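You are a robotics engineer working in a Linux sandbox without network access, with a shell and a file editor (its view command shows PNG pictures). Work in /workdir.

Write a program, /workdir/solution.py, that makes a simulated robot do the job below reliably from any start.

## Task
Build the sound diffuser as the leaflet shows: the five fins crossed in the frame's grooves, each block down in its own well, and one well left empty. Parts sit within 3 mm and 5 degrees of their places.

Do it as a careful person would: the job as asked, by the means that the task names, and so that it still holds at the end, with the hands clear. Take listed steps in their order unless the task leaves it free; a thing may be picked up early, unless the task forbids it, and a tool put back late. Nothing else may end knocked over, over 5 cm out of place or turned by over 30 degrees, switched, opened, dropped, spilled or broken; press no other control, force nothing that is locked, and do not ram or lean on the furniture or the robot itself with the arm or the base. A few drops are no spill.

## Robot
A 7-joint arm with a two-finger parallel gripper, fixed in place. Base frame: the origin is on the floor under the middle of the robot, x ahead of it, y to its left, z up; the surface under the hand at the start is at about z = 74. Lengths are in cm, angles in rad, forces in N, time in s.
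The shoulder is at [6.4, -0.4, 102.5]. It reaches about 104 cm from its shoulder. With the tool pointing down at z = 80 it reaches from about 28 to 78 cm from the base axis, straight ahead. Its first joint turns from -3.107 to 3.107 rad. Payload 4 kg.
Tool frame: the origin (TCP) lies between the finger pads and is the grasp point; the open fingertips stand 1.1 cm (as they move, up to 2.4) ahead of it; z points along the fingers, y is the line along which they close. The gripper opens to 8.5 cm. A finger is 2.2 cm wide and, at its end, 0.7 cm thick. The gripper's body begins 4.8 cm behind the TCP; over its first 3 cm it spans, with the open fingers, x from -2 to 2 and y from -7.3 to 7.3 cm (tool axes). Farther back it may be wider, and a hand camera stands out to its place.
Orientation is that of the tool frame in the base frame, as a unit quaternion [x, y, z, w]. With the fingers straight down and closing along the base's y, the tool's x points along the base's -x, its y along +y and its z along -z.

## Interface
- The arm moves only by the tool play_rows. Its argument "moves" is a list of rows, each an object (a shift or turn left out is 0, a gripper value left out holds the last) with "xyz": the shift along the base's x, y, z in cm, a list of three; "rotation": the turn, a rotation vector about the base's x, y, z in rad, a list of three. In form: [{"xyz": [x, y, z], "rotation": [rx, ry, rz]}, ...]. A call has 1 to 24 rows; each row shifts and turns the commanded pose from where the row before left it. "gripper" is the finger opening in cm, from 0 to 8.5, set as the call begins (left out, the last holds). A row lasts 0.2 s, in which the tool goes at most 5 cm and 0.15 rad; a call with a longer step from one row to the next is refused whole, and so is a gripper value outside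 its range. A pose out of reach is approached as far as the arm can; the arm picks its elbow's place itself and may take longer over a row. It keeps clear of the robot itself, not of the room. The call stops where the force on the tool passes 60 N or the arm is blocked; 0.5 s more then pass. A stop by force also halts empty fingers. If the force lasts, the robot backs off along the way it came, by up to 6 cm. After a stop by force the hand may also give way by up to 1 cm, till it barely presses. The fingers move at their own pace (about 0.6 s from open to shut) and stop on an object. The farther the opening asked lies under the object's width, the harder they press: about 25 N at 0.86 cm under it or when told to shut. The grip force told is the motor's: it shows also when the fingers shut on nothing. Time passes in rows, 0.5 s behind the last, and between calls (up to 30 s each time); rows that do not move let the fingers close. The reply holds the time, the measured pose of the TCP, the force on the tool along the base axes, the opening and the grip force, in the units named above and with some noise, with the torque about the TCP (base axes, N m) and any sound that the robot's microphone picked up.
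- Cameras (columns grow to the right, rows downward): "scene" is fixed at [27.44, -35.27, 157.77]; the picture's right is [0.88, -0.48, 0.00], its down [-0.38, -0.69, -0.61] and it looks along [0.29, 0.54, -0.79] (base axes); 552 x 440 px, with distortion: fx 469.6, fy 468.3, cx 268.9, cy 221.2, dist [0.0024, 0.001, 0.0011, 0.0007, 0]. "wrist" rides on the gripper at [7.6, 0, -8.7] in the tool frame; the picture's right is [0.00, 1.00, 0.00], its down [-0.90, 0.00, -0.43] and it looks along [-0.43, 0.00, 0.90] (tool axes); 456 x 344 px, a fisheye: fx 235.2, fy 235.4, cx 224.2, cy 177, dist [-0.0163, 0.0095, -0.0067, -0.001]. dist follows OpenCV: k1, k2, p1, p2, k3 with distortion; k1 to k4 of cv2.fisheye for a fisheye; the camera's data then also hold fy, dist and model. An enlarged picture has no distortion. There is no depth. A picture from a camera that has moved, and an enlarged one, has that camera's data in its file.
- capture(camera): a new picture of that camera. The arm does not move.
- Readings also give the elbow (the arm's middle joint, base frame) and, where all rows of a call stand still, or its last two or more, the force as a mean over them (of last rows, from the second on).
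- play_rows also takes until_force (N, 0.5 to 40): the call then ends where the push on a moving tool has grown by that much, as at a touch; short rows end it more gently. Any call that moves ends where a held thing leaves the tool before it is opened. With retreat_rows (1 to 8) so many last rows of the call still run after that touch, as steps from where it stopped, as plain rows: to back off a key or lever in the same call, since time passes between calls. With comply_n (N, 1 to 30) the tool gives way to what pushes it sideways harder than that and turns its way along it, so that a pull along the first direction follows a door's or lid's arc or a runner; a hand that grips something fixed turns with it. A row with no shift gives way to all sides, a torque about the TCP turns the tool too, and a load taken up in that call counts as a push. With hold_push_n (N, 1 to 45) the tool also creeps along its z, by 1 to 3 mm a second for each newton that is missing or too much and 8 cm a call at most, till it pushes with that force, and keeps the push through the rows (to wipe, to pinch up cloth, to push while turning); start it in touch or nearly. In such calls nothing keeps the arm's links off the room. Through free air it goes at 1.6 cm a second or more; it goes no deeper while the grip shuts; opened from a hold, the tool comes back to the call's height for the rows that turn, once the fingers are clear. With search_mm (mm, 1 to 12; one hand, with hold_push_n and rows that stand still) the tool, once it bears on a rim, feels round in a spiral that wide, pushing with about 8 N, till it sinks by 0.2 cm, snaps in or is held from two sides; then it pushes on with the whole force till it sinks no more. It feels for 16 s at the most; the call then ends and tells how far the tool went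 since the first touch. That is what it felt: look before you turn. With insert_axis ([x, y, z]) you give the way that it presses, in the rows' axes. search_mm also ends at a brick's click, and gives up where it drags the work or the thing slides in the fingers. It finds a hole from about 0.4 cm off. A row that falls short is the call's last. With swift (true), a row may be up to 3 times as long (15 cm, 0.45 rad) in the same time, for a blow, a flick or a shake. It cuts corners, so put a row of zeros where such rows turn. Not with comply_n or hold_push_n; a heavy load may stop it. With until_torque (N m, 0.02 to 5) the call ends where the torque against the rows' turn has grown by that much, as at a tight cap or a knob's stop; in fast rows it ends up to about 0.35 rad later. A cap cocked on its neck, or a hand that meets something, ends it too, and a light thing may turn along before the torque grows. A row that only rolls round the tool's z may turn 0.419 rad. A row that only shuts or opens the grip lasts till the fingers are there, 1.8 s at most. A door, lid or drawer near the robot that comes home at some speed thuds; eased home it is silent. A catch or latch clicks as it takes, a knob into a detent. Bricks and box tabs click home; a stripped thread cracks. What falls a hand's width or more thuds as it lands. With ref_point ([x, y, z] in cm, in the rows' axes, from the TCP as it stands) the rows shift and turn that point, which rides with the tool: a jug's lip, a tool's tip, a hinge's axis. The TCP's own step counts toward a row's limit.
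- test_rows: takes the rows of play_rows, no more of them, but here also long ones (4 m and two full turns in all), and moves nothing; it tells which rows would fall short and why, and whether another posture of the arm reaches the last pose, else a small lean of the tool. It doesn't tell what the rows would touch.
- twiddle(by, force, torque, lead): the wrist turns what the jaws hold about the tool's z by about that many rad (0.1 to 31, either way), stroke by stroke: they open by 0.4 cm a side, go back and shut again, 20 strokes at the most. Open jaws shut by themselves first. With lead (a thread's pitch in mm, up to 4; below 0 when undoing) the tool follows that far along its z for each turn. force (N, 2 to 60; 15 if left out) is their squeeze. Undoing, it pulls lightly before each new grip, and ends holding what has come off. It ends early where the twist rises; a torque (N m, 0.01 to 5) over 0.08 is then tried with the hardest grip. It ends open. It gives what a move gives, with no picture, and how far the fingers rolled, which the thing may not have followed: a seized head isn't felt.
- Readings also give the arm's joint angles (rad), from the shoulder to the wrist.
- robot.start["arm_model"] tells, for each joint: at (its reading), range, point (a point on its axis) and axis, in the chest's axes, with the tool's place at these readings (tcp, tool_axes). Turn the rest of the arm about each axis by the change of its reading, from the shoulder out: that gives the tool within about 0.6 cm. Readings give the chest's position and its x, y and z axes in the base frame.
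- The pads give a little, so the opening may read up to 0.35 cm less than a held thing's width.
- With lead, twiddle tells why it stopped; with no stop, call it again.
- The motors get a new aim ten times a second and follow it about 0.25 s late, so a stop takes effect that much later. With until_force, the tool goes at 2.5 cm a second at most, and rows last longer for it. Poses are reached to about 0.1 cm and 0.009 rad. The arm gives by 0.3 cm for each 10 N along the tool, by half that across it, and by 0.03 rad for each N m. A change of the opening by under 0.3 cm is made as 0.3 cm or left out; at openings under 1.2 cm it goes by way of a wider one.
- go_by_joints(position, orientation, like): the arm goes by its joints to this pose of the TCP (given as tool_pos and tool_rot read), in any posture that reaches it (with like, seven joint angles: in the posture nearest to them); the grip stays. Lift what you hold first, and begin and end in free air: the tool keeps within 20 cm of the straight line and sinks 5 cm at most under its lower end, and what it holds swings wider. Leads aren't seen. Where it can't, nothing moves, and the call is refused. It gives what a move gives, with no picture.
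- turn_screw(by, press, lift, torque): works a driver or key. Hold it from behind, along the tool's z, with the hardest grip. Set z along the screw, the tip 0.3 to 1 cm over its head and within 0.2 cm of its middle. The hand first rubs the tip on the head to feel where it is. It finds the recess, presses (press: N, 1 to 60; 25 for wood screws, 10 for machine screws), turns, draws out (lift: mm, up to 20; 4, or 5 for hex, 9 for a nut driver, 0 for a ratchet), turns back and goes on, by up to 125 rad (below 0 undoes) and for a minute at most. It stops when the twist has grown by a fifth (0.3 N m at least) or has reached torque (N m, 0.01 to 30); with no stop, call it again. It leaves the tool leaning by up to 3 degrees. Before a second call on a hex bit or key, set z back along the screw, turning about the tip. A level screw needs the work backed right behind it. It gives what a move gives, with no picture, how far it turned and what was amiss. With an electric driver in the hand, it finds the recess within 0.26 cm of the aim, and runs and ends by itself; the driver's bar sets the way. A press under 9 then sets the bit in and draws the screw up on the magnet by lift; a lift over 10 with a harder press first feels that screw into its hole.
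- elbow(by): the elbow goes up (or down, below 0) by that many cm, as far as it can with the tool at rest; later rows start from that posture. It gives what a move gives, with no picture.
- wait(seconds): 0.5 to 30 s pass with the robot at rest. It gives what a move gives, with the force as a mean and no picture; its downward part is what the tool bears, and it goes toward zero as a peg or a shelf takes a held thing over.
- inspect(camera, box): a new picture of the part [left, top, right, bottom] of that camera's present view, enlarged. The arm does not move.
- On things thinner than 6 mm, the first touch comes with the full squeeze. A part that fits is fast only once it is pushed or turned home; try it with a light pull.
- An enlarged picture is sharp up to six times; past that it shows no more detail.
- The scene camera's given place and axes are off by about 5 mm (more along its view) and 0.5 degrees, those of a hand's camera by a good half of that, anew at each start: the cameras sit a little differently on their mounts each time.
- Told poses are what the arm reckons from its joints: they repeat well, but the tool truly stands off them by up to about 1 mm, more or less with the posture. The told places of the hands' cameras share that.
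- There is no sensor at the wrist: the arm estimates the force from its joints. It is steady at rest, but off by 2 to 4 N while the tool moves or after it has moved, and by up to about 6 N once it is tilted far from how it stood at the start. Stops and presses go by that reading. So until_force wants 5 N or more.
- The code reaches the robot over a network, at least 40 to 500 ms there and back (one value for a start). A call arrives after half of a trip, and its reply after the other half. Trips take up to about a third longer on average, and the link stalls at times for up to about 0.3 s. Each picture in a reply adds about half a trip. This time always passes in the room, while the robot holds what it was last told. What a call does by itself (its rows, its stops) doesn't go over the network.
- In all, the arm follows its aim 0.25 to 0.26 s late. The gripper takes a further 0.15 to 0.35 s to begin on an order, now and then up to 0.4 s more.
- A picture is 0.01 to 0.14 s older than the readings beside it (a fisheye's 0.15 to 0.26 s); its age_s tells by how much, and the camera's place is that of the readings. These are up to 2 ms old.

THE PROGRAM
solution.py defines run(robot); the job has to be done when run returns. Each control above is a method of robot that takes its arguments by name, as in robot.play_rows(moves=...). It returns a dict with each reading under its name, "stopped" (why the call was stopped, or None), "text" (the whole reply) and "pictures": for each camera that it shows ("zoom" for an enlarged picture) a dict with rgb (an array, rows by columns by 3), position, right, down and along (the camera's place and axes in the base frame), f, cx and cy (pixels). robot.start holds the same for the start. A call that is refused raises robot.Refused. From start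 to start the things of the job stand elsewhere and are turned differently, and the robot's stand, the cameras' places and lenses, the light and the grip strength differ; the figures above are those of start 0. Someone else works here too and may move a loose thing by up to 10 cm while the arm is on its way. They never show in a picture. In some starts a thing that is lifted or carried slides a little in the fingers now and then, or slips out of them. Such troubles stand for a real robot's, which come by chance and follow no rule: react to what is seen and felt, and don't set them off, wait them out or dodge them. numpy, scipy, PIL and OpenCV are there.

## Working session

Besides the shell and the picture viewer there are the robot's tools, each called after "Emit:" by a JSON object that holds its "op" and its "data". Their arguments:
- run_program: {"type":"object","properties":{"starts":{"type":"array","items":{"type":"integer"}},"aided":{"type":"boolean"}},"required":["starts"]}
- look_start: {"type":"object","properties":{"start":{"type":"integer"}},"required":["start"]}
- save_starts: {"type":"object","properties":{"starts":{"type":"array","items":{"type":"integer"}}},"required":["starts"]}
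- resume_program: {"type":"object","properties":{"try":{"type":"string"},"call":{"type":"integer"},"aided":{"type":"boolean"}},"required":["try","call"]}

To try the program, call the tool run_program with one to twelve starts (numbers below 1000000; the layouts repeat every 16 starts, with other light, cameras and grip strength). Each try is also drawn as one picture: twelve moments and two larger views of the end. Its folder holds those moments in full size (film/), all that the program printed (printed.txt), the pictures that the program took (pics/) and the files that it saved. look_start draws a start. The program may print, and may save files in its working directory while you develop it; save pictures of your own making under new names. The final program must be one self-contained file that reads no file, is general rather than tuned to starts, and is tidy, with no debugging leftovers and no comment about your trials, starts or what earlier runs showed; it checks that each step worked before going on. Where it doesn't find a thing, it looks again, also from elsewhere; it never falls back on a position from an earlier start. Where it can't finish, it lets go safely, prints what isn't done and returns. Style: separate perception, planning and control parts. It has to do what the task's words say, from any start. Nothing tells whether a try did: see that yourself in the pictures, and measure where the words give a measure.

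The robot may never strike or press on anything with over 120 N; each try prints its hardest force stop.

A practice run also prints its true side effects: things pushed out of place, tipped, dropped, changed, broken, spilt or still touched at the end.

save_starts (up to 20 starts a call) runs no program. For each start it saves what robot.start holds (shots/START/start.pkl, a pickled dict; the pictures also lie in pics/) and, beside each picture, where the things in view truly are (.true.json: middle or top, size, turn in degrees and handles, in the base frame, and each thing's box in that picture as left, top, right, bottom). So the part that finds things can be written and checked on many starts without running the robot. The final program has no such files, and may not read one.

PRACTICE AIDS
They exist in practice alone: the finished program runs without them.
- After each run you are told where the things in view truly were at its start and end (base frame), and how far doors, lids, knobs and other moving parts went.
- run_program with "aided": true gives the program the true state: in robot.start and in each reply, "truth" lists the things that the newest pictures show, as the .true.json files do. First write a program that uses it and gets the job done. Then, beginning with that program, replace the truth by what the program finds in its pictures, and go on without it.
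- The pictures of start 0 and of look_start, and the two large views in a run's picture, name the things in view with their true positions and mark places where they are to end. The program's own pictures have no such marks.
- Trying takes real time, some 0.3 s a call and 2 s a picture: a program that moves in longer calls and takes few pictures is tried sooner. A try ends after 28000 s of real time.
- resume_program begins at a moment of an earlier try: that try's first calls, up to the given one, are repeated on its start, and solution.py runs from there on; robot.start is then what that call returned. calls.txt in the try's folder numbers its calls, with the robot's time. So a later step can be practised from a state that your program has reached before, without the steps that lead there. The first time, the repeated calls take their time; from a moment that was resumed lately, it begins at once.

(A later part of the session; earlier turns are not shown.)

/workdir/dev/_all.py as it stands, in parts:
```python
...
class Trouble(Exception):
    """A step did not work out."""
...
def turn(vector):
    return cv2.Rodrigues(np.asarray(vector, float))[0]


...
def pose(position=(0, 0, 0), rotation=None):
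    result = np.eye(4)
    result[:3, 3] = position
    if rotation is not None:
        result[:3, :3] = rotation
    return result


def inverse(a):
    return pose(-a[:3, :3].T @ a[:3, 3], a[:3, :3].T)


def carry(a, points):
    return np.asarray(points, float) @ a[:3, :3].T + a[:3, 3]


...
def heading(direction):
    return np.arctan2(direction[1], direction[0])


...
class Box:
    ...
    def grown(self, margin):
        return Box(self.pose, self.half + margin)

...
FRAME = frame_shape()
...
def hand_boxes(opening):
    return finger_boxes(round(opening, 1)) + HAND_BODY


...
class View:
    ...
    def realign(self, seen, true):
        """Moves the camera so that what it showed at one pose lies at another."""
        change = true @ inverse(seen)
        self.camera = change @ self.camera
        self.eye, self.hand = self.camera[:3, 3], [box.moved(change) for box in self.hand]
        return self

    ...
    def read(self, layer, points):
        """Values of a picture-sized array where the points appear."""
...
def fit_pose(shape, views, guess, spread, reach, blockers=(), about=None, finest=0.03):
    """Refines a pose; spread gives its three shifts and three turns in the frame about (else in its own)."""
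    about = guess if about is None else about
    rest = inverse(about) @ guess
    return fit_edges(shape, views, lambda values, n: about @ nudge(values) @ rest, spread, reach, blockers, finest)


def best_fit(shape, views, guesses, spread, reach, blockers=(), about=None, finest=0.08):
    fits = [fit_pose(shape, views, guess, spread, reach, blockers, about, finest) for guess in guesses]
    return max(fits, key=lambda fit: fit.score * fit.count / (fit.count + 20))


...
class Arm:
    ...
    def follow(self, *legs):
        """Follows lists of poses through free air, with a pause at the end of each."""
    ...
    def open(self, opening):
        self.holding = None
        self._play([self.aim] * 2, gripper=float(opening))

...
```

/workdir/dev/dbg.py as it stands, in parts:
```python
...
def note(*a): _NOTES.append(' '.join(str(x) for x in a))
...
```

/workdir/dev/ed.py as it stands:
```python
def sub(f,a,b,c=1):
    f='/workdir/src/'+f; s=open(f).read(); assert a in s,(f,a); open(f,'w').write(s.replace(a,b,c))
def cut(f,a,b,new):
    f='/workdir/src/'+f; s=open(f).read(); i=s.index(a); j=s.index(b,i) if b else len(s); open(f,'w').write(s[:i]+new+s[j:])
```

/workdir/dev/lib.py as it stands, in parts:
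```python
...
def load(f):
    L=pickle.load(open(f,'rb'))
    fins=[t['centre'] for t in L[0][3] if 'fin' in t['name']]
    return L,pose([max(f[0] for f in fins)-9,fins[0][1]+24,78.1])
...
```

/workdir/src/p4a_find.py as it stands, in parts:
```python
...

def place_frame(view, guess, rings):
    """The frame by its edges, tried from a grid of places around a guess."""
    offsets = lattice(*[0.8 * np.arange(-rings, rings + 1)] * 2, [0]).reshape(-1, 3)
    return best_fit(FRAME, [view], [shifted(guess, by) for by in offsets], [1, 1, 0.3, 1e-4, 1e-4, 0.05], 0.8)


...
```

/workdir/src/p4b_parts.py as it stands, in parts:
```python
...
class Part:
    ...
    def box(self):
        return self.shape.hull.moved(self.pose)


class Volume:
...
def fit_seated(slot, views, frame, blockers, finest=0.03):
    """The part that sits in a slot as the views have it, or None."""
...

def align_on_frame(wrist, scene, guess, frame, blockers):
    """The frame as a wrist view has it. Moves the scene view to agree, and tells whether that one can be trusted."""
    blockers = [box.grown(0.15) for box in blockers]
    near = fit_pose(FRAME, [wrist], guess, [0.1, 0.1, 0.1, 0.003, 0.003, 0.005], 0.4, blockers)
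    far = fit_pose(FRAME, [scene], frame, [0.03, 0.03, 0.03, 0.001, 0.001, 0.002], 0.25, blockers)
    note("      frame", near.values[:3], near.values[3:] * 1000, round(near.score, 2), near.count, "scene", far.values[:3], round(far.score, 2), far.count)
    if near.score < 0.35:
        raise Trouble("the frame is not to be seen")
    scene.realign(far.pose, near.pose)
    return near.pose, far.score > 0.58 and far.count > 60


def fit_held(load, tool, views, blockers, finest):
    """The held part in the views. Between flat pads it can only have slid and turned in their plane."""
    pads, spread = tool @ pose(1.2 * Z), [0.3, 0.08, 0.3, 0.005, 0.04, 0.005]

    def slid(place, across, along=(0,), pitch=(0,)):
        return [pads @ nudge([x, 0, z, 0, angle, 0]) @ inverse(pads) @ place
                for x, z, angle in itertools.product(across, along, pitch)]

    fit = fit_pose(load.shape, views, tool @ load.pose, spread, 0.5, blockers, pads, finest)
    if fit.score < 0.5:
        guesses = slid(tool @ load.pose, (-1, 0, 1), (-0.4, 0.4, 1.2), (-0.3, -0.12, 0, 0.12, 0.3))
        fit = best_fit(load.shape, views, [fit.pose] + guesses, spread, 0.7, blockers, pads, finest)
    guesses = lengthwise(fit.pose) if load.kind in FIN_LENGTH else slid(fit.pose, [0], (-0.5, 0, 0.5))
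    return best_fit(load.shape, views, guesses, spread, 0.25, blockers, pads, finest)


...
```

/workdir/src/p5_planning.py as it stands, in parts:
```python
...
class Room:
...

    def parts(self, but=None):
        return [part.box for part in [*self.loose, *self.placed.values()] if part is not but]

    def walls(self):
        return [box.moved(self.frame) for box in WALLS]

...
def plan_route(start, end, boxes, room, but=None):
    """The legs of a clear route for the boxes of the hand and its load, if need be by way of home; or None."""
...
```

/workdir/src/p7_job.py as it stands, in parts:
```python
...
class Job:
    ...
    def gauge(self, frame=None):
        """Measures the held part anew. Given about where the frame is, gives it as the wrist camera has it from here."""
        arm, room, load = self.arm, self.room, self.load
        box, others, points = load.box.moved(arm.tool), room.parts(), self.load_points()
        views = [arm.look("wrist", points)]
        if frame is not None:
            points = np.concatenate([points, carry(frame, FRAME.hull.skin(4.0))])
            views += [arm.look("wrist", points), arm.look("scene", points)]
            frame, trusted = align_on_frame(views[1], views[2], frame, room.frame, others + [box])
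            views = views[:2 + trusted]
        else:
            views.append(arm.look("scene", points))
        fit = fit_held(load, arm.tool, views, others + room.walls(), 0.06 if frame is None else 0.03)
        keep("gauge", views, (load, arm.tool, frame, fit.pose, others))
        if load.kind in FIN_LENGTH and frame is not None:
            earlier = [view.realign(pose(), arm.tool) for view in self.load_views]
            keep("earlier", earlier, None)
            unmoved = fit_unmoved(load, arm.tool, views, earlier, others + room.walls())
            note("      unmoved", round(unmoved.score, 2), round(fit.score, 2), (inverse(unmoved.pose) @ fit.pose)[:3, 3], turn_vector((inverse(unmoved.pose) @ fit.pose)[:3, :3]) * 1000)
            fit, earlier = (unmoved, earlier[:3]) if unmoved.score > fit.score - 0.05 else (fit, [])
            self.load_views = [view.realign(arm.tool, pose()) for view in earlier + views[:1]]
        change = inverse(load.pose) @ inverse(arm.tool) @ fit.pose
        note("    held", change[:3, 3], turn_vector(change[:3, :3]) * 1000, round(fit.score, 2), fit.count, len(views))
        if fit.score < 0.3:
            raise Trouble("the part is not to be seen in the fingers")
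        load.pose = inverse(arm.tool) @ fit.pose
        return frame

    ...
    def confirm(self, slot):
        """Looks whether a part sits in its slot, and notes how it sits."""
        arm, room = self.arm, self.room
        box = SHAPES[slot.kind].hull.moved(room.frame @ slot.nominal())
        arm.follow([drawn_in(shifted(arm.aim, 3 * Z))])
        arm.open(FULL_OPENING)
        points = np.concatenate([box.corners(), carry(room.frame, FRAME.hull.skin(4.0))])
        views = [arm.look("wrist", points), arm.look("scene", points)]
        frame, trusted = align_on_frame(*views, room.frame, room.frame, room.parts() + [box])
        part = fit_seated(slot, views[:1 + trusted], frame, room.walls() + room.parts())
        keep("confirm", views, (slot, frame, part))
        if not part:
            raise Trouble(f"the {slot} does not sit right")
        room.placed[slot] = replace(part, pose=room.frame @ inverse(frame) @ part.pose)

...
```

```bash
cd /workdir; python3 dev/sm.py '014*'; for r in 34 25; do echo == $r; grep -E 'BIAS|stage|down|sits|!!|pitch|stopped' runs/014_start$r/notes.txt | cut -c1-130 | sed 's/stopped: stopped in//; s/: the force on the tool changed by as much as was asked; the commanded po.//'; done
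```

```text
014_start12 calls 344 time 959 cpu 182 frame 0.69/0.78 scene 0.76/0.81 held 0.56/0.64 settle -0.04/-0.03 sits 0.66/0.68 there 0.36/0.64 2v 0
     [11/16] l l s s-10 s-20.1 c c c-7x.1
014_start25 calls 466 time 1542 cpu 594 frame 0.71/0.82 scene 0.77/0.82 held 0.59/0.65 settle -0.10/-0.03 sits 0.65/0.69 there 0.41/0.69 2v 0
     [11/16] [21/16] l~ l s10 <the part slipped out of the fingers [call 167]> [11/13] [21/13] s-20 s40.3~ c-7 c-7x.1 c-15x.1
014_start34 calls 330 time 929 cpu 192 frame 0.70/0.73 scene 0.78/0.81 held 0.50/0.57 settle -0.05/-0.03 sits 0.50/0.62 there 0.32/0.70 2v 0
     [11/16] l l s-10 s-20@-4 s40~ c c-7x.1 c-15
014_start5 calls 362 time 929 cpu 149 frame 0.73/0.79 scene 0.80/0.82 held 0.63/0.68 settle -0.07/-0.03 sits 0.65/0.69 there 0.47/0.72 2v 0
     [11/16] l l-10 s s s.1 c cx.1 c-7x.1
== 34
    sits long fin (0,) [-0.08 -0.03  0.16] [ 2.4  -0.66  0.73] 0.08 1209 11
long fin (0,) long [ 54.64 -40.09  76.17] pitch 0 at [0.   0.   2.04] cost 0.0  
    BIAS [0.13 0.09] -7
    stage 0.7 [0.57 0.57 0.67 0.67] [ 0.1 -0.9  0.3]
       row 11[ 0.4 -0.3  1.5] [0.1 0.
    down 0 [2.53 2.53 2.58 2.58] [ 0.4 -0.3  1.5]
    sits long fin (0,) [ 0.01 -0.05  0.02] [-5.19  0.48 -0.83] 0.6 254 2
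long fin (1,) long [ 59.67 -40.12  76.17] pitch 0 at [0.   0.   2.04] cost 0.0  
    BIAS [0.16 0.14] -5
    stage 0.7 [0.68 0.68 0.64 0.64] [-0.1 -0.6 -0.6]
       row 11[-0.9 -0.6  1.5] [0.12 0
    down 0 [2.61 2.61 2.52 2.52] [-0.9 -0.6  1.5]
    sits long fin (1,) [ 0.08 -0.05  0.02] [-6.45  0.82 -0.38] 0.59 270 2
short fin (0,) short [ 64.73 -40.12  76.17] pitch -10 at [0.42 0.   2.  ] cost 0.3  
    BIAS [-0.14 -0.08] -3
    stage 0.7 [0.59 0.58 0.65 0.65] [-0.7  0.1 -0.3]
    stage 2.0 [1.85 1.84 1.9  1.9 ] [ 0.6 -1.4  0.3]
    down 0 [2.57 2.57 2.66 2.66] [2.1 0.2 5.7]
    sits short fin (0,) [-0.12 -0.02  0.06] [-2.17  0.11 -5.37] 0.64 141 2
short fin (1,) short [ 69.75 -40.14  76.17] pitch -20 at [-3.67  0.    2.49] cost 2.9  
    BIAS [-0.09  0.09] 10
    stage 0.7 [0.69 0.69 0.67 0.67] [ 1.2 -0.3 -1.1]
    stage 2.0 [1.99 1.99 1.99 1.99] [ 0.4 -2.9 -1.4]
       row 5 [ 0.1 -1.7 -1.3] [0.04 0
    down 0 [2.56 2.57 2.56 2.56] [ 0.1 -1.7 -1.3]
    sits short fin (1,) [-0.15  0.05  0.04] [-1.08 -1.96 -0.05] 0.59 122 2
short fin (2,) short [ 74.7  -40.17  76.17] pitch 40 at [-0.67  0.    2.07] cost 5.3  
    BIAS [-0.1   0.12] 4
    stage 0.7 [0.61 0.62 0.59 0.6 ] [-0.2 -1.9  2.3]
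    stage 2.0 [1.78 1.78 1.81 1.82] [ 0.3 -2.   2.1]
       row 5 [ 0.1 -1.9  1.7] [0.12 0
    down 0 [2.57 2.57 2.58 2.58] [ 0.1 -1.9  1.7]
    sits short fin (2,) [0.14 0.02 0.06] [1.77 1.31 1.45] 0.5 119 2
cream block (0, 0) cream [52.2  13.42 77.17] pitch 0 at [0.   0.   3.38] cost 0.6  
    BIAS [-0.15  0.15] 1
       row 15[ 0.  -1.1  0.2] [0.05 0
    down 0 [2.48 2.47 2.46 2.45] [ 0.  -1.1  0.2]
    sits cream block (0, 0) [0.01 0.12 0.04] [  6.18 -21.99  -3.95] 0.67 77 2
cream block (0, 3) cream [42.76 18.65 76.27] pitch -7 at [0.19 0.   3.36] cost 0.7  
    BIAS [ 0.11 -0.14] 1
       row 6 [-0.8  0.7 -0.1] [0.04 0
    down 0 [0.17 0.17 0.16 0.16] [-0.8  0.7 -0.1]
    stage 0.7 [0.73 0.71 0.7  0.68] [ 1.2 -0.7 -1.2]
       row 10[-1.   0.6  0.1] [0.07 0
    down 1 [2.51 2.52 2.5  2.51] [-1.   0.6  0.1]
    sits cream block (0, 3) [ 0.12 -0.08  0.03] [ 4.21 -5.71  4.51] 0.65 76 2
cream block (2, 2) cream [39.18 -3.25 76.27] pitch -15 at [0.38 0.   3.3 ] cost 0.8  
    BIAS [0.1  0.17] 7
       row 14[-2.   0.2  0.6] [0.08 0
    down 0 [2.48 2.49 2.48 2.48] [-2.   0.2  0.6]
    sits cream block (2, 2) [0.05 0.07 0.03] [ -0.75 -12.59   2.9 ] 0.67 76 2
== 25
    sits long fin (0,) [ 0.    0.07 -0.  ] [ -5.9  -12.33 -16.31] 0.06 1176 11
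    sits long fin (0,) [0.01 0.1  0.07] [ -8.08 -11.48 -17.8 ] 0.06 2181 21
long fin (0,) long [ 49.72 -50.15  76.04] pitch 0 at [0.   0.   2.04] cost 0.0  
    BIAS [0.13 0.09] -7
    stage 0.7 [0.61 0.61 0.53 0.53] [-1.9 -2.3  0.5]
       row 11[-1.7 -1.7  0.1] [0.11 0
    down 0 [2.58 2.58 2.48 2.48] [-1.7 -1.7  0.1]
    sits long fin (0,) [ 0.09 -0.03  0.04] [-6.62 -0.22 -1.95] 0.67 250 2
long fin (1,) long [ 54.74 -50.29  76.04] pitch 0 at [0.   0.   2.04] cost 0.2  
    BIAS [0.16 0.14] -5
    stage 0.7 [0.63 0.62 0.59 0.59] [-3.1  0.   2.3]
       row 11[-2.6 -1.1  1.2] [0.1  0
    down 0 [2.51 2.51 2.5  2.5 ] [-2.6 -1.1  1.2]
    sits long fin (1,) [ 0.1  -0.05  0.04] [-3.76  2.76 -0.57] 0.69 240 2
short fin (0,) short [ 59.77 -50.34  76.04] pitch 10 at [-0.42  0.    2.  ] cost 0.5  
    BIAS [-0.14 -0.08] -3
    stage 0.7 [0.63 0.63 0.85 0.85] [-0.6 -0.6 -0.8]
       row 7: the held thing left the tool; the commanded pose is now the measured one [-1.3 -1.   0.6] [0.03 0
!! short fin (0,): the part slipped out of the fingers [call 167]
    sits short fin (0,) [ 0.08  0.   -0.05] [71.73  1.87 -1.52] 0.51 587 11
    sits short fin (1,) [-0.06 -0.1   0.19] [  2.36   3.97 -20.9 ] 0.2 1312 21
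short fin (1,) short [ 64.79 -50.36  76.04] pitch -20 at [0.38 0.   1.89] cost 1.8  
    BIAS [-0.09  0.09] 10
    stage 0.7 [0.59 0.59 0.57 0.57] [-0.9 -5.2  1.7]
    stage 2.0 [1.93 1.93 1.95 1.95] [ 0.2 -3.9  0.9]
       row 5 [ 0.5 -2.5  1. ] [0.11 0
    down 0 [2.54 2.54 2.56 2.56] [ 0.5 -2.5  1. ]
    sits short fin (1,) [0.01 0.06 0.07] [-0.9   2.2  -1.57] 0.69 155 2
short fin (2,) short [ 69.77 -50.4   76.04] pitch 40 at [-0.67  0.    2.07] cost 5.0  
    BIAS [-0.1   0.12] 4
    stage 0.7 [0.19 0.19 0.61 0.62] [ 0.5 -1.3  5.3]
    stage 0.7 [0.2  0.2  0.67 0.67] [ 1.3 -2.6  3.5]
    stage 0.7 [0.08 0.08 0.09 0.09] [-4.2  1.  11. ]
    stage 0.7 [0.57 0.58 0.64 0.65] [ 1.2 -3.5  0.8]
    stage 2.0 [1.68 1.68 1.76 1.76] [ 2.9 -3.2  3.1]
       row 6 [ 2.2 -3.1  2.8] [0.15 0
    down 3 [2.55 2.55 2.54 2.54] [ 2.2 -3.1  2.8]
    sits short fin (2,) [0.16 0.04 0.05] [ 1.   -1.32  1.08] 0.65 144 2
cream block (0, 0) cream [49.43 -6.38 77.04] pitch -7 at [0.19 0.   3.36] cost 0.7  
    BIAS [-0.15  0.15] 1
       row 15[ 0.4 -2.   1.5] [0.04 0
    down 0 [2.46 2.49 2.42 2.45] [ 0.4 -2.   1.5]
    sits cream block (0, 0) [-0.03  0.08  0.04] [-14.38 -19.35  -4.24] 0.75 76 2
cream block (0, 3) cream [44.74  7.42 77.04] pitch -7 at [0.19 0.   3.36] cost 0.7  
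    BIAS [ 0.11 -0.14] 1
       row 5 [-1.2 -0.1  1.4] [0.03 0
    down 0 [0.07 0.07 0.06 0.06] [-1.2 -0.1  1.4]
    stage 0.7 [0.68 0.68 0.68 0.67] [ 0.3 -1.6 -0.5]
       row 11[-2.1 -0.1  0. ] [0.01 0
    down 1 [2.46 2.46 2.46 2.45] [-2.1 -0.1  0. ]
    sits cream block (0, 3) [ 0.08 -0.1   0.02] [-13.73  -7.06   8.29] 0.76 76 2
cream block (2, 2) cream [40.62 -8.4  76.14] pitch -15 at [0.38 0.   3.3 ] cost 0.8  
    BIAS [0.1  0.17] 7
       row 5 [-1.  -1.8  0.3] [0.03 0
    down 0 [0.04 0.05 0.05 0.06] [-1.  -1.8  0.3]
    stage 0.7 [0.71 0.7  0.71 0.71] [-3.3 -3.2  0.6]
       row 10[-3.7 -3.9 -0.8] [0.1 0.
    down 1 [2.46 2.45 2.45 2.44] [-3.7 -3.9 -0.8]
    sits cream block (2, 2) [0.06 0.07 0.05] [-15.27 -11.1   -0.61] 0.76 75 2
```

```bash
cd /workdir; python3 - <<'E'
exec(open('dev/ed.py').read())
cut('p4b_parts.py','def align_on_frame(','def fit_held(','''def align_on_frame(wrist, scene, guess, frame, blockers):
    """The frame as a wrist view has it, and as a scene view has it (None if that is in doubt).

    The scene view is moved to agree with the wrist view, so that both can be used together.
    """
    blockers = [box.grown(0.15) for box in blockers]
    near = fit_pose(FRAME, [wrist], guess, [0.1, 0.1, 0.1, 0.003, 0.003, 0.005], 0.4, blockers)
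    if near.score < 0.55:
        near = best_fit(FRAME, [wrist], [near.pose, place_frame(wrist, guess, 1, blockers).pose],
                        [0.1, 0.1, 0.1, 0.003, 0.003, 0.005], 0.4, blockers, finest=0.03)
    far = best_fit(FRAME, [scene], [frame, near.pose], [0.1, 0.1, 0.03, 0.001, 0.001, 0.004], 0.25, blockers, finest=0.03)
    note("      frame", near.values[:3], near.values[3:] * 1000, round(near.score, 2), near.count, "scene", (inverse(frame) @ far.pose)[:3, 3], round(far.score, 2), far.count)
    if near.score < 0.35:
        raise Trouble("the frame is not to be seen")
    scene.realign(far.pose, near.pose)
    return near.pose, far.pose if far.score > 0.58 and far.count > 60 else None


''')
sub('p4a_find.py','def place_frame(view, guess, rings):','def place_frame(view, guess, rings, blockers=()):')
sub('p4a_find.py','[1, 1, 0.3, 1e-4, 1e-4, 0.05], 0.8)','[1, 1, 0.3, 1e-4, 1e-4, 0.05], 0.8,\n                    blockers)')
sub('p5_planning.py','''    def parts(self, but=None):''','''    def track(self, frame):
        """Follows the frame, with what is in it, where the board has slid."""
        slide = pose(frame[:3, 3] * [1, 1, 0] + self.frame[:3, 3] * Z, turn(heading(frame[:3, 0]) * Z)) @ inverse(self.frame)
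        self.frame = slide @ self.frame
        self.placed = {slot: replace(part, pose=slide @ part.pose) for slot, part in self.placed.items()}

    def parts(self, but=None):''')
sub('p7_job.py','''            frame, trusted = align_on_frame(views[1], views[2], frame, room.frame, others + [box])
            views = views[:2 + trusted]
''','''            frame, from_afar = align_on_frame(views[1], views[2], frame, room.frame, others + [box])
            views = views[:2] if from_afar is None else views
''')
sub('p7_job.py','''        frame, trusted = align_on_frame(*views, room.frame, room.frame, room.parts() + [box])
        part = fit_seated(slot, views[:1 + trusted], frame, room.walls() + room.parts())
''','''        frame, from_afar = align_on_frame(*views, room.frame, room.frame, room.parts() + [box])
        if from_afar is not None:
            room.track(from_afar)
        part = fit_seated(slot, views[:1] if from_afar is None else views, frame, room.walls() + room.parts())
''')
E
cat > dev/x_drop.py <<'E'

_travel, _D = Job.travel, {}
def _t(self, target):
    if 'rng' not in _D:
        _D['rng'] = np.random.default_rng(int(self.arm.robot.start['pictures']['scene']['rgb'].sum()) + _SEED)
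        _D['left'] = set(_D['rng'].choice(_AMONG, _DROPS, replace=False).tolist())
    n = len(self.room.placed)
    if self.load and n in _D['left']:
        _D['left'].discard(n)
        route = plan_route(self.arm.aim, target, hand_boxes(self.arm.opening) + [self.load.box], self.room)
        path = [self.arm.aim] + sum(route, []); k = int(max(0, _D['rng'].uniform(-0.3, 1)) * len(path))
        self.arm.follow(path[:k + 1])
        note('    DROP at', carry(inverse(self.room.frame) @ self.arm.tool @ self.load.pose, [0, 0, 0]))
        self.arm.open(self.arm.holding + 0.6)
        raise Trouble('DROPPED')
    return _travel(self, target)
Job.travel = _t
_adv = Job.advance
class _Done(Exception): pass
def _a(self, slot):
    if len(self.room.placed) >= _UNTIL: raise _Done()
    return _adv(self, slot)
Job.advance = _a
_survey = Job.survey
def _s(self):
    _D['n'] = _D.get('n', 0) + 1
    if _D['n'] > _SURVEYS: raise _Done()
    return _survey(self)
Job.survey = _s
_run2 = _run
def _run(robot):
    try: _run2(robot)
    except _Done: pass
E
echo '_SEED,_AMONG,_DROPS,_UNTIL,_SURVEYS=0,5,2,5,5' > dev/x_par.py
dev/build.sh dbg.py x_par.py x_drop.py
```

```text
(no output)
```

Emit:
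{"op": "run_program", "data": {"starts": [1,3,7,15], "aided": true}}

```text
start 1: the program ran to its end; ended at 1930 s after 923 calls; force stops 0; side effects: none; picture: runs/015_start1/film.png
truly, at the start (base frame, cm): long fin middle [49.7, -10.0, 76.2], turned -90.0 degrees; long fin middle [54.7, -10.0, 76.2], turned -90.0 degrees; short fin middle [59.7, -10.0, 76.2], turned -90.0 degrees; short fin middle [64.7, -10.0, 76.2], turned -90.0 degrees; short fin middle [69.7, -10.0, 76.2], turned -90.0 degrees; cream block middle [39.3, 48.7, 76.3], turned -59.0 degrees; cream block middle [48.7, 37.5, 77.2], turned -90.0 degrees; cream block middle [44.5, 28.8, 77.2], turned 129.0 degrees; orange block middle [53.9, 43.8, 78.2], turned -57.0 degrees; orange block middle [56.3, 37.5, 78.2], turned -90.0 degrees; orange block middle [56.3, 30.0, 78.2], turned -90.0 degrees; teal block middle [63.9, 45.0, 79.2], turned -90.0 degrees; teal block middle [65.5, 37.2, 79.2], turned -63.0 degrees; teal block middle [66.1, 28.3, 79.2], turned 16.0 degrees; brown block middle [74.3, 44.7, 80.2], turned 44.0 degrees; brown block middle [71.5, 37.5, 80.2], turned -90.0 degrees
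truly, at the end (base frame, cm): long fin middle [62.9, 13.8, 77.0], turned -90.0 degrees; long fin middle [58.5, 13.9, 77.0], turned -90.0 degrees; short fin middle [34.6, -17.7, 74.2], turned -1.0 degrees; short fin middle [32.0, 37.9, 75.3], turned -30.0 degrees; short fin middle [34.3, -19.1, 74.6], turned -4.0 degrees; cream block middle [39.3, 48.7, 76.3], turned -59.0 degrees; cream block middle [48.7, 37.4, 77.2], turned -90.0 degrees; cream block middle [44.5, 28.7, 77.2], turned 129.0 degrees; orange block middle [53.9, 43.8, 78.2], turned -57.0 degrees; orange block middle [56.3, 37.5, 78.2], turned -90.0 degrees; orange block middle [56.3, 30.0, 78.2], turned -90.0 degrees; teal block middle [34.9, 25.9, 78.3], turned 0.0 degrees; teal block middle [65.5, 37.2, 79.2], turned -63.0 degrees; teal block middle [66.1, 28.3, 79.2], turned 16.0 degrees; brown block middle [74.3, 44.7, 80.2], turned 44.0 degrees; brown block middle [71.5, 37.5, 80.2], turned -90.0 degrees
long fin (0,): DROPPED
long fin (0,): the long fin (0,) does not go in
short fin (0,): the short fin (0,) does not go in
short fin (0,): the short fin (0,) does not go in
short fin (0,): the short fin (0,) does not go in

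start 3: the program ran to its end; ended at 733 s after 223 calls; force stops 0; side effects: none; picture: runs/015_start3/film.png
truly, at the start (base frame, cm): long fin middle [49.7, -25.0, 76.2], turned -90.0 degrees; long fin middle [54.7, -25.0, 76.2], turned -90.0 degrees; short fin middle [59.7, -25.0, 76.2], turned -90.0 degrees; short fin middle [64.7, -25.0, 76.2], turned -90.0 degrees; short fin middle [69.7, -25.0, 76.2], turned -90.0 degrees; cream block middle [35.7, 38.1, 76.3], turned 166.0 degrees; cream block middle [35.6, 15.4, 76.3], turned -79.0 degrees; cream block middle [41.2, 14.6, 75.9], turned 98.0 degrees; orange block middle [51.9, 40.1, 77.3], turned -160.0 degrees; orange block middle [56.3, 22.5, 78.2], turned -90.0 degrees; orange block middle [58.8, 15.1, 78.2], turned 118.0 degrees; teal block middle [63.9, 30.0, 79.2], turned -90.0 degrees; teal block middle [63.9, 22.5, 79.2], turned -90.0 degrees; teal block middle [66.5, 15.2, 79.2], turned -7.0 degrees; brown block middle [69.7, 31.2, 80.2], turned 102.0 degrees; brown block middle [69.6, 22.7, 80.2], turned -171.0 degrees
truly, at the end (base frame, cm): long fin middle [58.5, -1.1, 77.0], turned 90.0 degrees; long fin middle [58.0, -13.9, 75.1], turned 4.0 degrees; short fin middle [59.7, -25.0, 76.2], turned -90.0 degrees; short fin middle [64.7, -25.0, 76.2], turned -90.0 degrees; short fin middle [69.7, -25.0, 76.2], turned -90.0 degrees; cream block middle [35.7, 38.1, 76.3], turned 166.0 degrees; cream block middle [35.6, 15.4, 76.3], turned -79.0 degrees; cream block middle [41.2, 14.6, 75.9], turned 98.0 degrees; orange block middle [51.9, 40.1, 77.3], turned -160.0 degrees; orange block middle [56.3, 22.5, 78.2], turned -90.0 degrees; orange block middle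 [58.8, 15.1, 78.2], turned 119.0 degrees; teal block middle [63.9, 30.0, 79.2], turned -90.0 degrees; teal block middle [63.9, 22.5, 79.2], turned -90.0 degrees; teal block middle [66.5, 15.2, 79.2], turned -7.0 degrees; brown block middle [69.7, 31.2, 80.2], turned 102.0 degrees; brown block middle [69.6, 22.7, 80.2], turned -171.0 degrees
long fin (0,): DROPPED
long fin (1,): the fingers did not close on the part
long fin (1,): the fingers did not close on the part
long fin (1,): the fingers did not close on the part
long fin (1,): the fingers did not close on the part

start 7: the program ran to its end; ended at 1361 s after 463 calls; force stops 0; side effects: none; picture: runs/015_start7/film.png
truly, at the start (base frame, cm): long fin middle [54.7, -30.0, 76.2], turned -90.0 degrees; long fin middle [59.7, -30.0, 76.2], turned -90.0 degrees; short fin middle [64.7, -30.0, 76.2], turned -90.0 degrees; short fin middle [69.7, -30.0, 76.2], turned -90.0 degrees; short fin middle [74.7, -30.0, 76.2], turned -90.0 degrees; cream block middle [39.3, 26.3, 76.3], turned 124.0 degrees; cream block middle [47.1, 17.1, 76.9], turned 48.0 degrees; cream block middle [54.3, 7.0, 77.2], turned -78.0 degrees; orange block middle [50.9, 33.0, 77.3], turned -95.0 degrees; orange block middle [60.1, 20.1, 78.2], turned 87.0 degrees; orange block middle [61.4, 7.9, 78.2], turned -143.0 degrees; teal block middle [68.9, 25.0, 79.2], turned -90.0 degrees; teal block middle [68.9, 17.5, 79.2], turned -90.0 degrees; teal block middle [68.9, 10.0, 79.2], turned -90.0 degrees; brown block middle [74.7, 27.7, 80.2], turned -6.0 degrees; brown block middle [78.7, 20.5, 80.2], turned 163.0 degrees
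truly, at the end (base frame, cm): long fin middle [63.6, -6.0, 77.0], turned 90.0 degrees; long fin middle [68.0, -6.0, 77.0], turned 90.0 degrees; short fin middle [65.7, -10.4, 77.0], turned 0.0 degrees; short fin middle [65.7, -6.0, 77.0], turned -180.0 degrees; short fin middle [73.4, -21.6, 75.6], turned -118.0 degrees; cream block middle [39.3, 26.3, 76.3], turned 124.0 degrees; cream block middle [47.1, 17.1, 76.9], turned 48.0 degrees; cream block middle [54.3, 7.0, 77.2], turned -78.0 degrees; orange block middle [50.9, 33.0, 77.3], turned -95.0 degrees; orange block middle [60.1, 20.1, 78.2], turned 87.0 degrees; orange block middle [61.4, 7.9, 78.2], turned -143.0 degrees; teal block middle [68.9, 25.0, 79.2], turned -90.0 degrees; teal block middle [42.9, -18.0, 78.3], turned -180.0 degrees; teal block middle [33.8, -36.1, 78.3], turned 180.0 degrees; brown block middle [74.7, 27.7, 80.2], turned -6.0 degrees; brown block middle [78.7, 20.5, 80.2], turned 163.0 degrees
long fin (0,): DROPPED
short fin (2,): DROPPED
Stopped: gave up on the short fin (2,). Not done: short fin (2,), cream block (0, 0), cream block (0, 3), cream block (2, 2), orange block (0, 1), orange block (1, 3), orange block (2, 0), teal block (0, 2), teal block (1, 0), teal block (2, 3), brown block (1, 2), brown block (2, 1).

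start 15: the program ran to its end; ended at 1107 s after 370 calls; force stops 0; side effects: none; picture: runs/015_start15/film.png
truly, at the start (base frame, cm): long fin middle [49.7, -40.0, 76.2], turned -90.0 degrees; long fin middle [54.7, -40.0, 76.2], turned -90.0 degrees; short fin middle [59.7, -40.0, 76.2], turned -90.0 degrees; short fin middle [64.7, -40.0, 76.2], turned -90.0 degrees; short fin middle [69.7, -40.0, 76.2], turned -90.0 degrees; cream block middle [37.2, 16.6, 76.3], turned 33.0 degrees; cream block middle [48.7, 7.5, 77.2], turned -90.0 degrees; cream block middle [41.2, 1.8, 76.7], turned 46.0 degrees; orange block middle [48.3, 27.1, 77.3], turned 12.0 degrees; orange block middle [56.0, 11.1, 78.2], turned 66.0 degrees; orange block middle [56.3, 0.0, 78.2], turned -90.0 degrees; teal block middle [63.9, 15.0, 79.2], turned -90.0 degrees; teal block middle [66.3, 7.7, 79.2], turned -3.0 degrees; teal block middle [63.2, -2.0, 79.2], turned 0.0 degrees; brown block middle [71.6, 17.0, 80.2], turned 0.0 degrees; brown block middle [73.7, 7.2, 80.2], turned -134.0 degrees
truly, at the end (base frame, cm): long fin middle [58.5, -15.9, 77.0], turned 90.0 degrees; long fin middle [54.6, -37.6, 75.8], turned -65.0 degrees; short fin middle [59.7, -40.0, 76.2], turned -90.0 degrees; short fin middle [64.7, -40.0, 76.2], turned -90.0 degrees; short fin middle [69.7, -40.0, 76.2], turned -90.0 degrees; cream block middle [37.2, 16.6, 76.3], turned 33.0 degrees; cream block middle [48.7, 7.5, 77.2], turned -90.0 degrees; cream block middle [41.2, 1.8, 76.7], turned 46.0 degrees; orange block middle [48.3, 27.1, 77.3], turned 12.0 degrees; orange block middle [56.0, 11.1, 78.2], turned 66.0 degrees; orange block middle [56.3, 0.0, 78.2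], turned -90.0 degrees; teal block middle [63.9, 15.0, 79.2], turned -90.0 degrees; teal block middle [66.3, 7.7, 79.2], turned -3.0 degrees; teal block middle [28.7, -40.0, 78.3], turned 0.0 degrees; brown block middle [71.6, 17.0, 80.2], turned 0.0 degrees; brown block middle [73.7, 7.2, 80.2], turned -134.0 degrees
long fin (1,): DROPPED
long fin (1,): the fingers did not close on the part
Stopped: gave up on the long fin (1,). Not done: long fin (1,), short fin (0,), short fin (1,), short fin (2,), cream block (0, 0), cream block (0, 3), cream block (2, 2), orange block (0, 1), orange block (1, 3), orange block (2, 0), teal block (0, 2), teal block (1, 0), teal block (2, 3), brown block (1, 2), brown block (2, 1).
```

```bash
cd /workdir; python3 dev/sm.py '015*'; for r in 3 7 15; do echo == $r; grep -E 'DROP|!!|pitch|stopped|set down|^    (long|short) |held' runs/015_start$r/notes.txt | sed -n '/DROP at/,$p' | cut -c1-130 | sed 's/stopped: stopped in//; s/: the force on the tool changed by as much as was asked; the commanded po.//' | uniq -w 8 -c| head -48; done
```

```text
015_start1 calls 923 time 3939 cpu 1645 frame 0.66/0.80 scene 0.80/0.82 held 0.52/0.65 settle -0.11/-0.03 there 0.32/0.63 sits 0.62/0.64 2v 7
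     [11/16] l <DROPPED [call 54]> [11/16] l-10@2 <the long fin (0,) does not go in [call 201]> [11/16] l@-5P l@-4~ t-15P l-10@4P~ l-40@5 s <the short fin (0,) does not go in [call 523]> [11/14] s <the short fin (0,) does not go in [call 719]> [11/14] s <the short fin (0,) does not go in [call 910]>^ {the arm fell short: None}
015_start15 calls 370 time 4963 cpu 3549 frame 0.69/0.71 scene 0.83/0.83 held 0.58/0.61 settle -0.11/-0.11 sits 0.59/0.59 there 0.59/0.81 2v 10
     [11/16] [21/16] l l <DROPPED [call 113]> [11/15] [21/15] l@-3P <the fingers did not close on the part [call 168]> [11/15] [21/15] tP tP tP tP tP tP tP tP tP tP <gave up on the long fin (1,). Not done: long fin (1,), short fin (0,),>
015_start3 calls 223 time 1172 cpu 489 frame 0.76/0.77 scene 0.80/0.81 held 0.64/0.65 settle -0.02/-0.02 sits 0.69/0.69 there 0.54/0.66 2v 0
     [11/16] l <DROPPED [call 53]> [11/16] l l@-6P <the fingers did not close on the part [call 119]> [11/15] l@-6P <the fingers did not close on the part [call 152]> [11/15] l@-6P <the fingers did not close on the part [call 185]> [11/15] l@-6P <the fingers did not close on the part [call 218]>
015_start7 calls 463 time 4808 cpu 3224 frame 0.76/0.79 scene 0.78/0.81 held 0.61/0.64 settle -0.06/-0.04 sits 0.64/0.66 there 0.45/1.00 2v 12
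     [11/16] l <DROPPED [call 54]> [11/16] l l s s-10 s-20 <DROPPED [call 250]> [11/12] tP tP tP t-7P t-7P t-7P t-7P t-7P t-7P t-7P t-7P t-7P <gave up on the short fin (2,). Not done: short fin (2,), cream block (>
== 3
      1     DROP at [-3.4  -9.61  3.97]
      1 !! long fin (0,): DROPPED [call 53]
      2     long [ 58.01 -14.04  75.09] 90 0.6
      3     short [ 69.81 -25.12  76.19] 0 0.61
      1 long fin (0,) long [ 49.74 -25.1   76.19] pitch 0 at [0.   0.   2.04] cost 0.0  
      3     held [-0.25 -0.03  0.14] [-3.24 -2.19 -4.44] 0.65 252 3
      1        row 11[-0.6  1.1  2.8] [0.04 0
      1 long fin (1,) long [ 58.01 -14.04  75.09] pitch 0 at [-6.03  2.25  0.  ] cost 4.1 PARK [69.58 22.62 85.69]
      1        row 18[ 0.5 -0.2  1.1] [0.02 0
      1 !! long fin (1,): the fingers did not close on the part [call 119]
      1     long [ 58.01 -14.05  75.09] 90 0.61
      3     short [ 69.81 -25.13  76.19] 0 0.6
      1 long fin (1,) long [ 58.01 -14.05  75.09] pitch 0 at [-6.03  2.25  0.  ] cost 4.1 PARK [69.59 22.62 85.69]
      1        row 18[1.  0.3 1.5] [0.08 0.  
      1 !! long fin (1,): the fingers did not close on the part [call 152]
      1     long [ 58.01 -14.05  75.09] 90 0.61
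      3     short [ 69.79 -25.14  76.19] 0 0.61
      1 long fin (1,) long [ 58.01 -14.05  75.09] pitch 0 at [-6.03  2.25  0.  ] cost 4.1 PARK [69.59 22.62 85.69]
      1        row 18[0.2 0.7 2.5] [0.14 0.  
      1 !! long fin (1,): the fingers did not close on the part [call 185]
      1     long [ 58.02 -14.04  75.09] 90 0.61
      3     short [ 69.81 -25.11  76.19] 0 0.61
      1 long fin (1,) long [ 58.02 -14.04  75.09] pitch 0 at [-6.03  2.25  0.  ] cost 4.2 PARK [69.56 22.61 85.69]
      1        row 18[0.4 0.8 2.6] [0.13 0.  
      1 !! long fin (1,): the fingers did not close on the part [call 218]
== 7
      1     DROP at [-10.98 -24.09  -0.14]
      1 !! long fin (0,): DROPPED [call 54]
      1     short [ 74.8  -30.07  76.14] 0 0.66
      1     long [ 54.75 -30.03  76.14] 0 0.57
      1     short [ 69.8  -30.06  76.14] 0 0.63
      1     long [ 59.76 -30.05  76.14] 0 0.58
      1     short [ 64.77 -30.06  76.14] 0 0.6
      1 long fin (0,) long [ 54.75 -30.03  76.14] pitch 0 at [0.   0.   2.04] cost 0.0  
      3     held [-0.14 -0.01  0.06] [-9.07  3.35  3.36] 0.64 228 3
      1        row 11[0.  0.9 3. ] [0.08 0.  
      1 long fin (1,) long [ 59.76 -30.05  76.14] pitch 0 at [0.   0.   2.04] cost 0.0  
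      3     held [-0.12 -0.02  0.07] [-7.7   2.52  0.59] 0.61 230 3
      1        row 10[-0.4  0.5  2.8] [0.07 0
      1 short fin (0,) short [ 64.77 -30.06  76.14] pitch 0 at [0.   0.   2.04] cost 0.0  
      4     held [-0.12  0.02  0.07] [10.61  2.48  0.36] 0.63 154 3
      1        row 5 [0.4 1.6 2.2] [0.05 0.01
      1 short fin (1,) short [ 69.8  -30.06  76.14] pitch -10 at [0.42 0.   2.  ] cost 0.3  
      4     held [0.03 0.01 0.14] [-0.35 11.1   1.27] 0.65 171 3
      1        row 5 [-0.4  0.6  1.6] [0.03 0
      1 short fin (2,) short [ 74.8  -30.07  76.14] pitch -20 at [0.38 0.   1.89] cost 1.8  
      1     DROP at [  6.21 -15.1    3.9 ]
      1 !! short fin (2,): DROPPED [call 250]
      1     short [ 73.54 -21.53  75.47] 110 0.59
      1 short fin (2,) teal [68.96 10.03 79.14] pitch 0 at [0.   0.   3.88] cost 0.0 PARK [ 42.78 -27.    78.24]
      1     held [-0.11  0.    0.1 ] [ -2.15 -19.92  -5.9 ] 0.65 83 2
      1        row 6 [-1.4  0.1  3.7] [0.05 0
      1     set down [-0.02 -0.06  0.13]
      1 short fin (2,) teal [ 42.76 -27.07  78.24] pitch 0 at [0.   0.   3.88] cost 0.0 PARK [ 33.8  -36.01  78.24]
      1     held [0.   0.03 0.2 ] [ -2.79 -17.04  -0.44] 0.78 54 2
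      1        row 6 [-0.4  1.3  3.4] [0.08 0
      1     set down [ 0.   -0.09  0.2 ]
      1 short fin (2,) teal [68.95 17.52 79.14] pitch 0 at [0.   0.   3.88] cost 0.0 PARK [ 42.78 -27.    78.24]
      1     held [-0.12  0.04  0.23] [-0.47  2.11 -0.32] 0.65 83 2
      1        row 6 [-0.9  0.7  1.8] [0.05 0
      1     set down [-0.06 -0.02  0.24]
      1 short fin (2,) teal [ 42.76 -27.01  78.24] pitch -7 at [0.19 0.   3.86] cost 0.2 PARK [ 42.77 -18.    78.24]
      1     held [-0.13  0.02  0.08] [ 1.86 -7.08 -2.8 ] 0.68 108 2
      1        row 6 [-0.5  0.7  2.5] [0.04 0
      1     set down [ 0.03 -0.04  0.08]
      1 short fin (2,) teal [ 42.8  -18.03  78.24] pitch -7 at [0.19 0.   3.86] cost 0.2 PARK [ 42.78 -27.    78.24]
      1     held [-0.   -0.01  0.14] [ -0.9  -18.84  -2.59] 0.64 95 2
      1        row 6 [-1.1  0.9  3.1] [0.03 0
      1     set down [ 0.06 -0.01  0.14]
      1 short fin (2,) teal [ 42.84 -27.03  78.24] pitch -7 at [0.19 0.   3.86] cost 0.2 PARK [ 42.77 -18.    78.24]
      1     held [-0.08  0.01  0.06] [-2.87 -9.84 -4.82] 0.68 108 2
      1        row 6 [-1.2  1.3  2.4] [0.05 0
      1     set down [-0.04 -0.05  0.07]
      1 short fin (2,) teal [ 42.75 -17.96  78.24] pitch -7 at [0.19 0.   3.86] cost 0.2 PARK [ 42.78 -27.    78.24]
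== 15
      1     DROP at [ -4.68 -20.27   3.95]
      1 !! long fin (1,): DROPPED [call 113]
      1     long [ 54.71 -37.64  75.32] 100 0.5
      3     short [ 69.92 -40.1   76.08] 0 0.54
      1     long [ 54.65 -37.6   75.5 ] 105 0.5
      3     short [ 69.79 -40.09  76.08] 0 0.55
      1 long fin (1,) long [ 54.65 -37.6   75.5 ] pitch 0 at [-3.02  2.25  0.  ] cost 3.3 PARK [73.79  7.29 85.58]
      1        row 18[1.1 0.7 0.6] [0.05 0.  
      1 !! long fin (1,): the fingers did not close on the part [call 168]
      1     long [ 54.73 -37.61  75.53] 123 0.49
      3     short [ 69.84 -40.12  76.08] 0 0.55
      1     long [ 54.66 -37.6   75.72] 130 0.5
      3     short [ 69.79 -40.08  76.08] 0 0.55
      1 long fin (1,) teal [63.25 -2.03 79.08] pitch 0 at [0.   0.   3.88] cost 0.0 PARK [ 37.75 -34.02  78.18]
      1     held [-0.02 -0.01  0.28] [-9.33 -7.95  0.87] 0.59 93 2
      1        row 6 [ 0.9 -0.5  0.4] [0.05 0
      1     set down [0.06 0.01 0.28]
      1 long fin (1,) teal [ 37.82 -34.02  78.18] pitch 0 at [0.   0.   3.88] cost 0.0 PARK [ 28.76 -40.03  78.18]
      1     held [-0.09  0.02  0.23] [  0.04 -11.74   1.16] 0.74 59 2
      1        row 6 [0.2 2.6 2.3] [0.07 0.  
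      1     set down [0.08 0.   0.25]
      1 long fin (1,) teal [ 28.85 -40.05  78.18] pitch 0 at [0.   0.   3.88] cost 0.0 PARK [ 37.75 -34.02  78.18]
      1     held [ 0.01 -0.    0.22] [-0.02 -6.85  2.91] 0.59 95 2
      1        row 6 [-1.8  2.5  1.3] [0.04 0
      1     set down [ 0.02 -0.02  0.26]
      1 long fin (1,) teal [ 37.79 -33.97  78.18] pitch 0 at [0.   0.   3.88] cost 0.0 PARK [ 28.76 -40.03  78.18]
      1     held [-0.09 -0.    0.18] [ -0.58 -13.21  -0.87] 0.76 56 2
      1        row 6 [-0.6  0.9  0.8] [0.06 0
      1     set down [ 0.03 -0.06  0.19]
      1 long fin (1,) teal [ 28.85 -40.01  78.18] pitch 0 at [0.   0.   3.88] cost 0.0 PARK [ 37.75 -34.02  78.18]
      1     held [0.01 0.05 0.21] [  4.11 -12.92   3.54] 0.6 93 2
      1        row 6 [-0.2  0.7  2.1] [0.01 0
      1     set down [ 0.04 -0.    0.23]
      1 long fin (1,) teal [ 37.77 -34.06  78.18] pitch 0 at [0.   0.   3.88] cost 0.0 PARK [ 28.76 -40.03  78.18]
      1     held [-0.17  0.03  0.19] [  0.28 -13.06   0.69] 0.75 58 2
      1        row 6 [-0.1  0.4  2.6] [0.04 0
      1     set down [ 0.02 -0.03  0.21]
      1 long fin (1,) teal [ 28.77 -40.06  78.18] pitch 0 at [0.   0.   3.88] cost 0.0 PARK [ 37.75 -34.02  78.18]
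      1     held [-0.01  0.02  0.24] [-0.02 -6.54  3.61] 0.58 93 2
      1        row 6 [ 0.1 -0.5  1.2] [0.05 0
      1     set down [0.03 0.04 0.25]
      1 long fin (1,) teal [ 37.77 -33.98  78.18] pitch 0 at [0.   0.   3.88] cost 0.0 PARK [ 28.76 -40.03  78.18]
      1     held [-0.08  0.04  0.17] [ -0.7  -11.6    1.09] 0.75 55 2
      1        row 6 [ 2.3 -0.1  1.8] [0.02 0
      1     set down [0.   0.04 0.2 ]
      1 long fin (1,) teal [ 28.75 -40.01  78.18] pitch 0 at [0.   0.   3.88] cost 0.0 PARK [ 37.75 -34.02  78.18]
      1     held [-0.01  0.03  0.24] [-0.54 -5.43  3.35] 0.59 90 2
      1        row 5 [ 2.1 -0.2  2.1] [0.01 0
```

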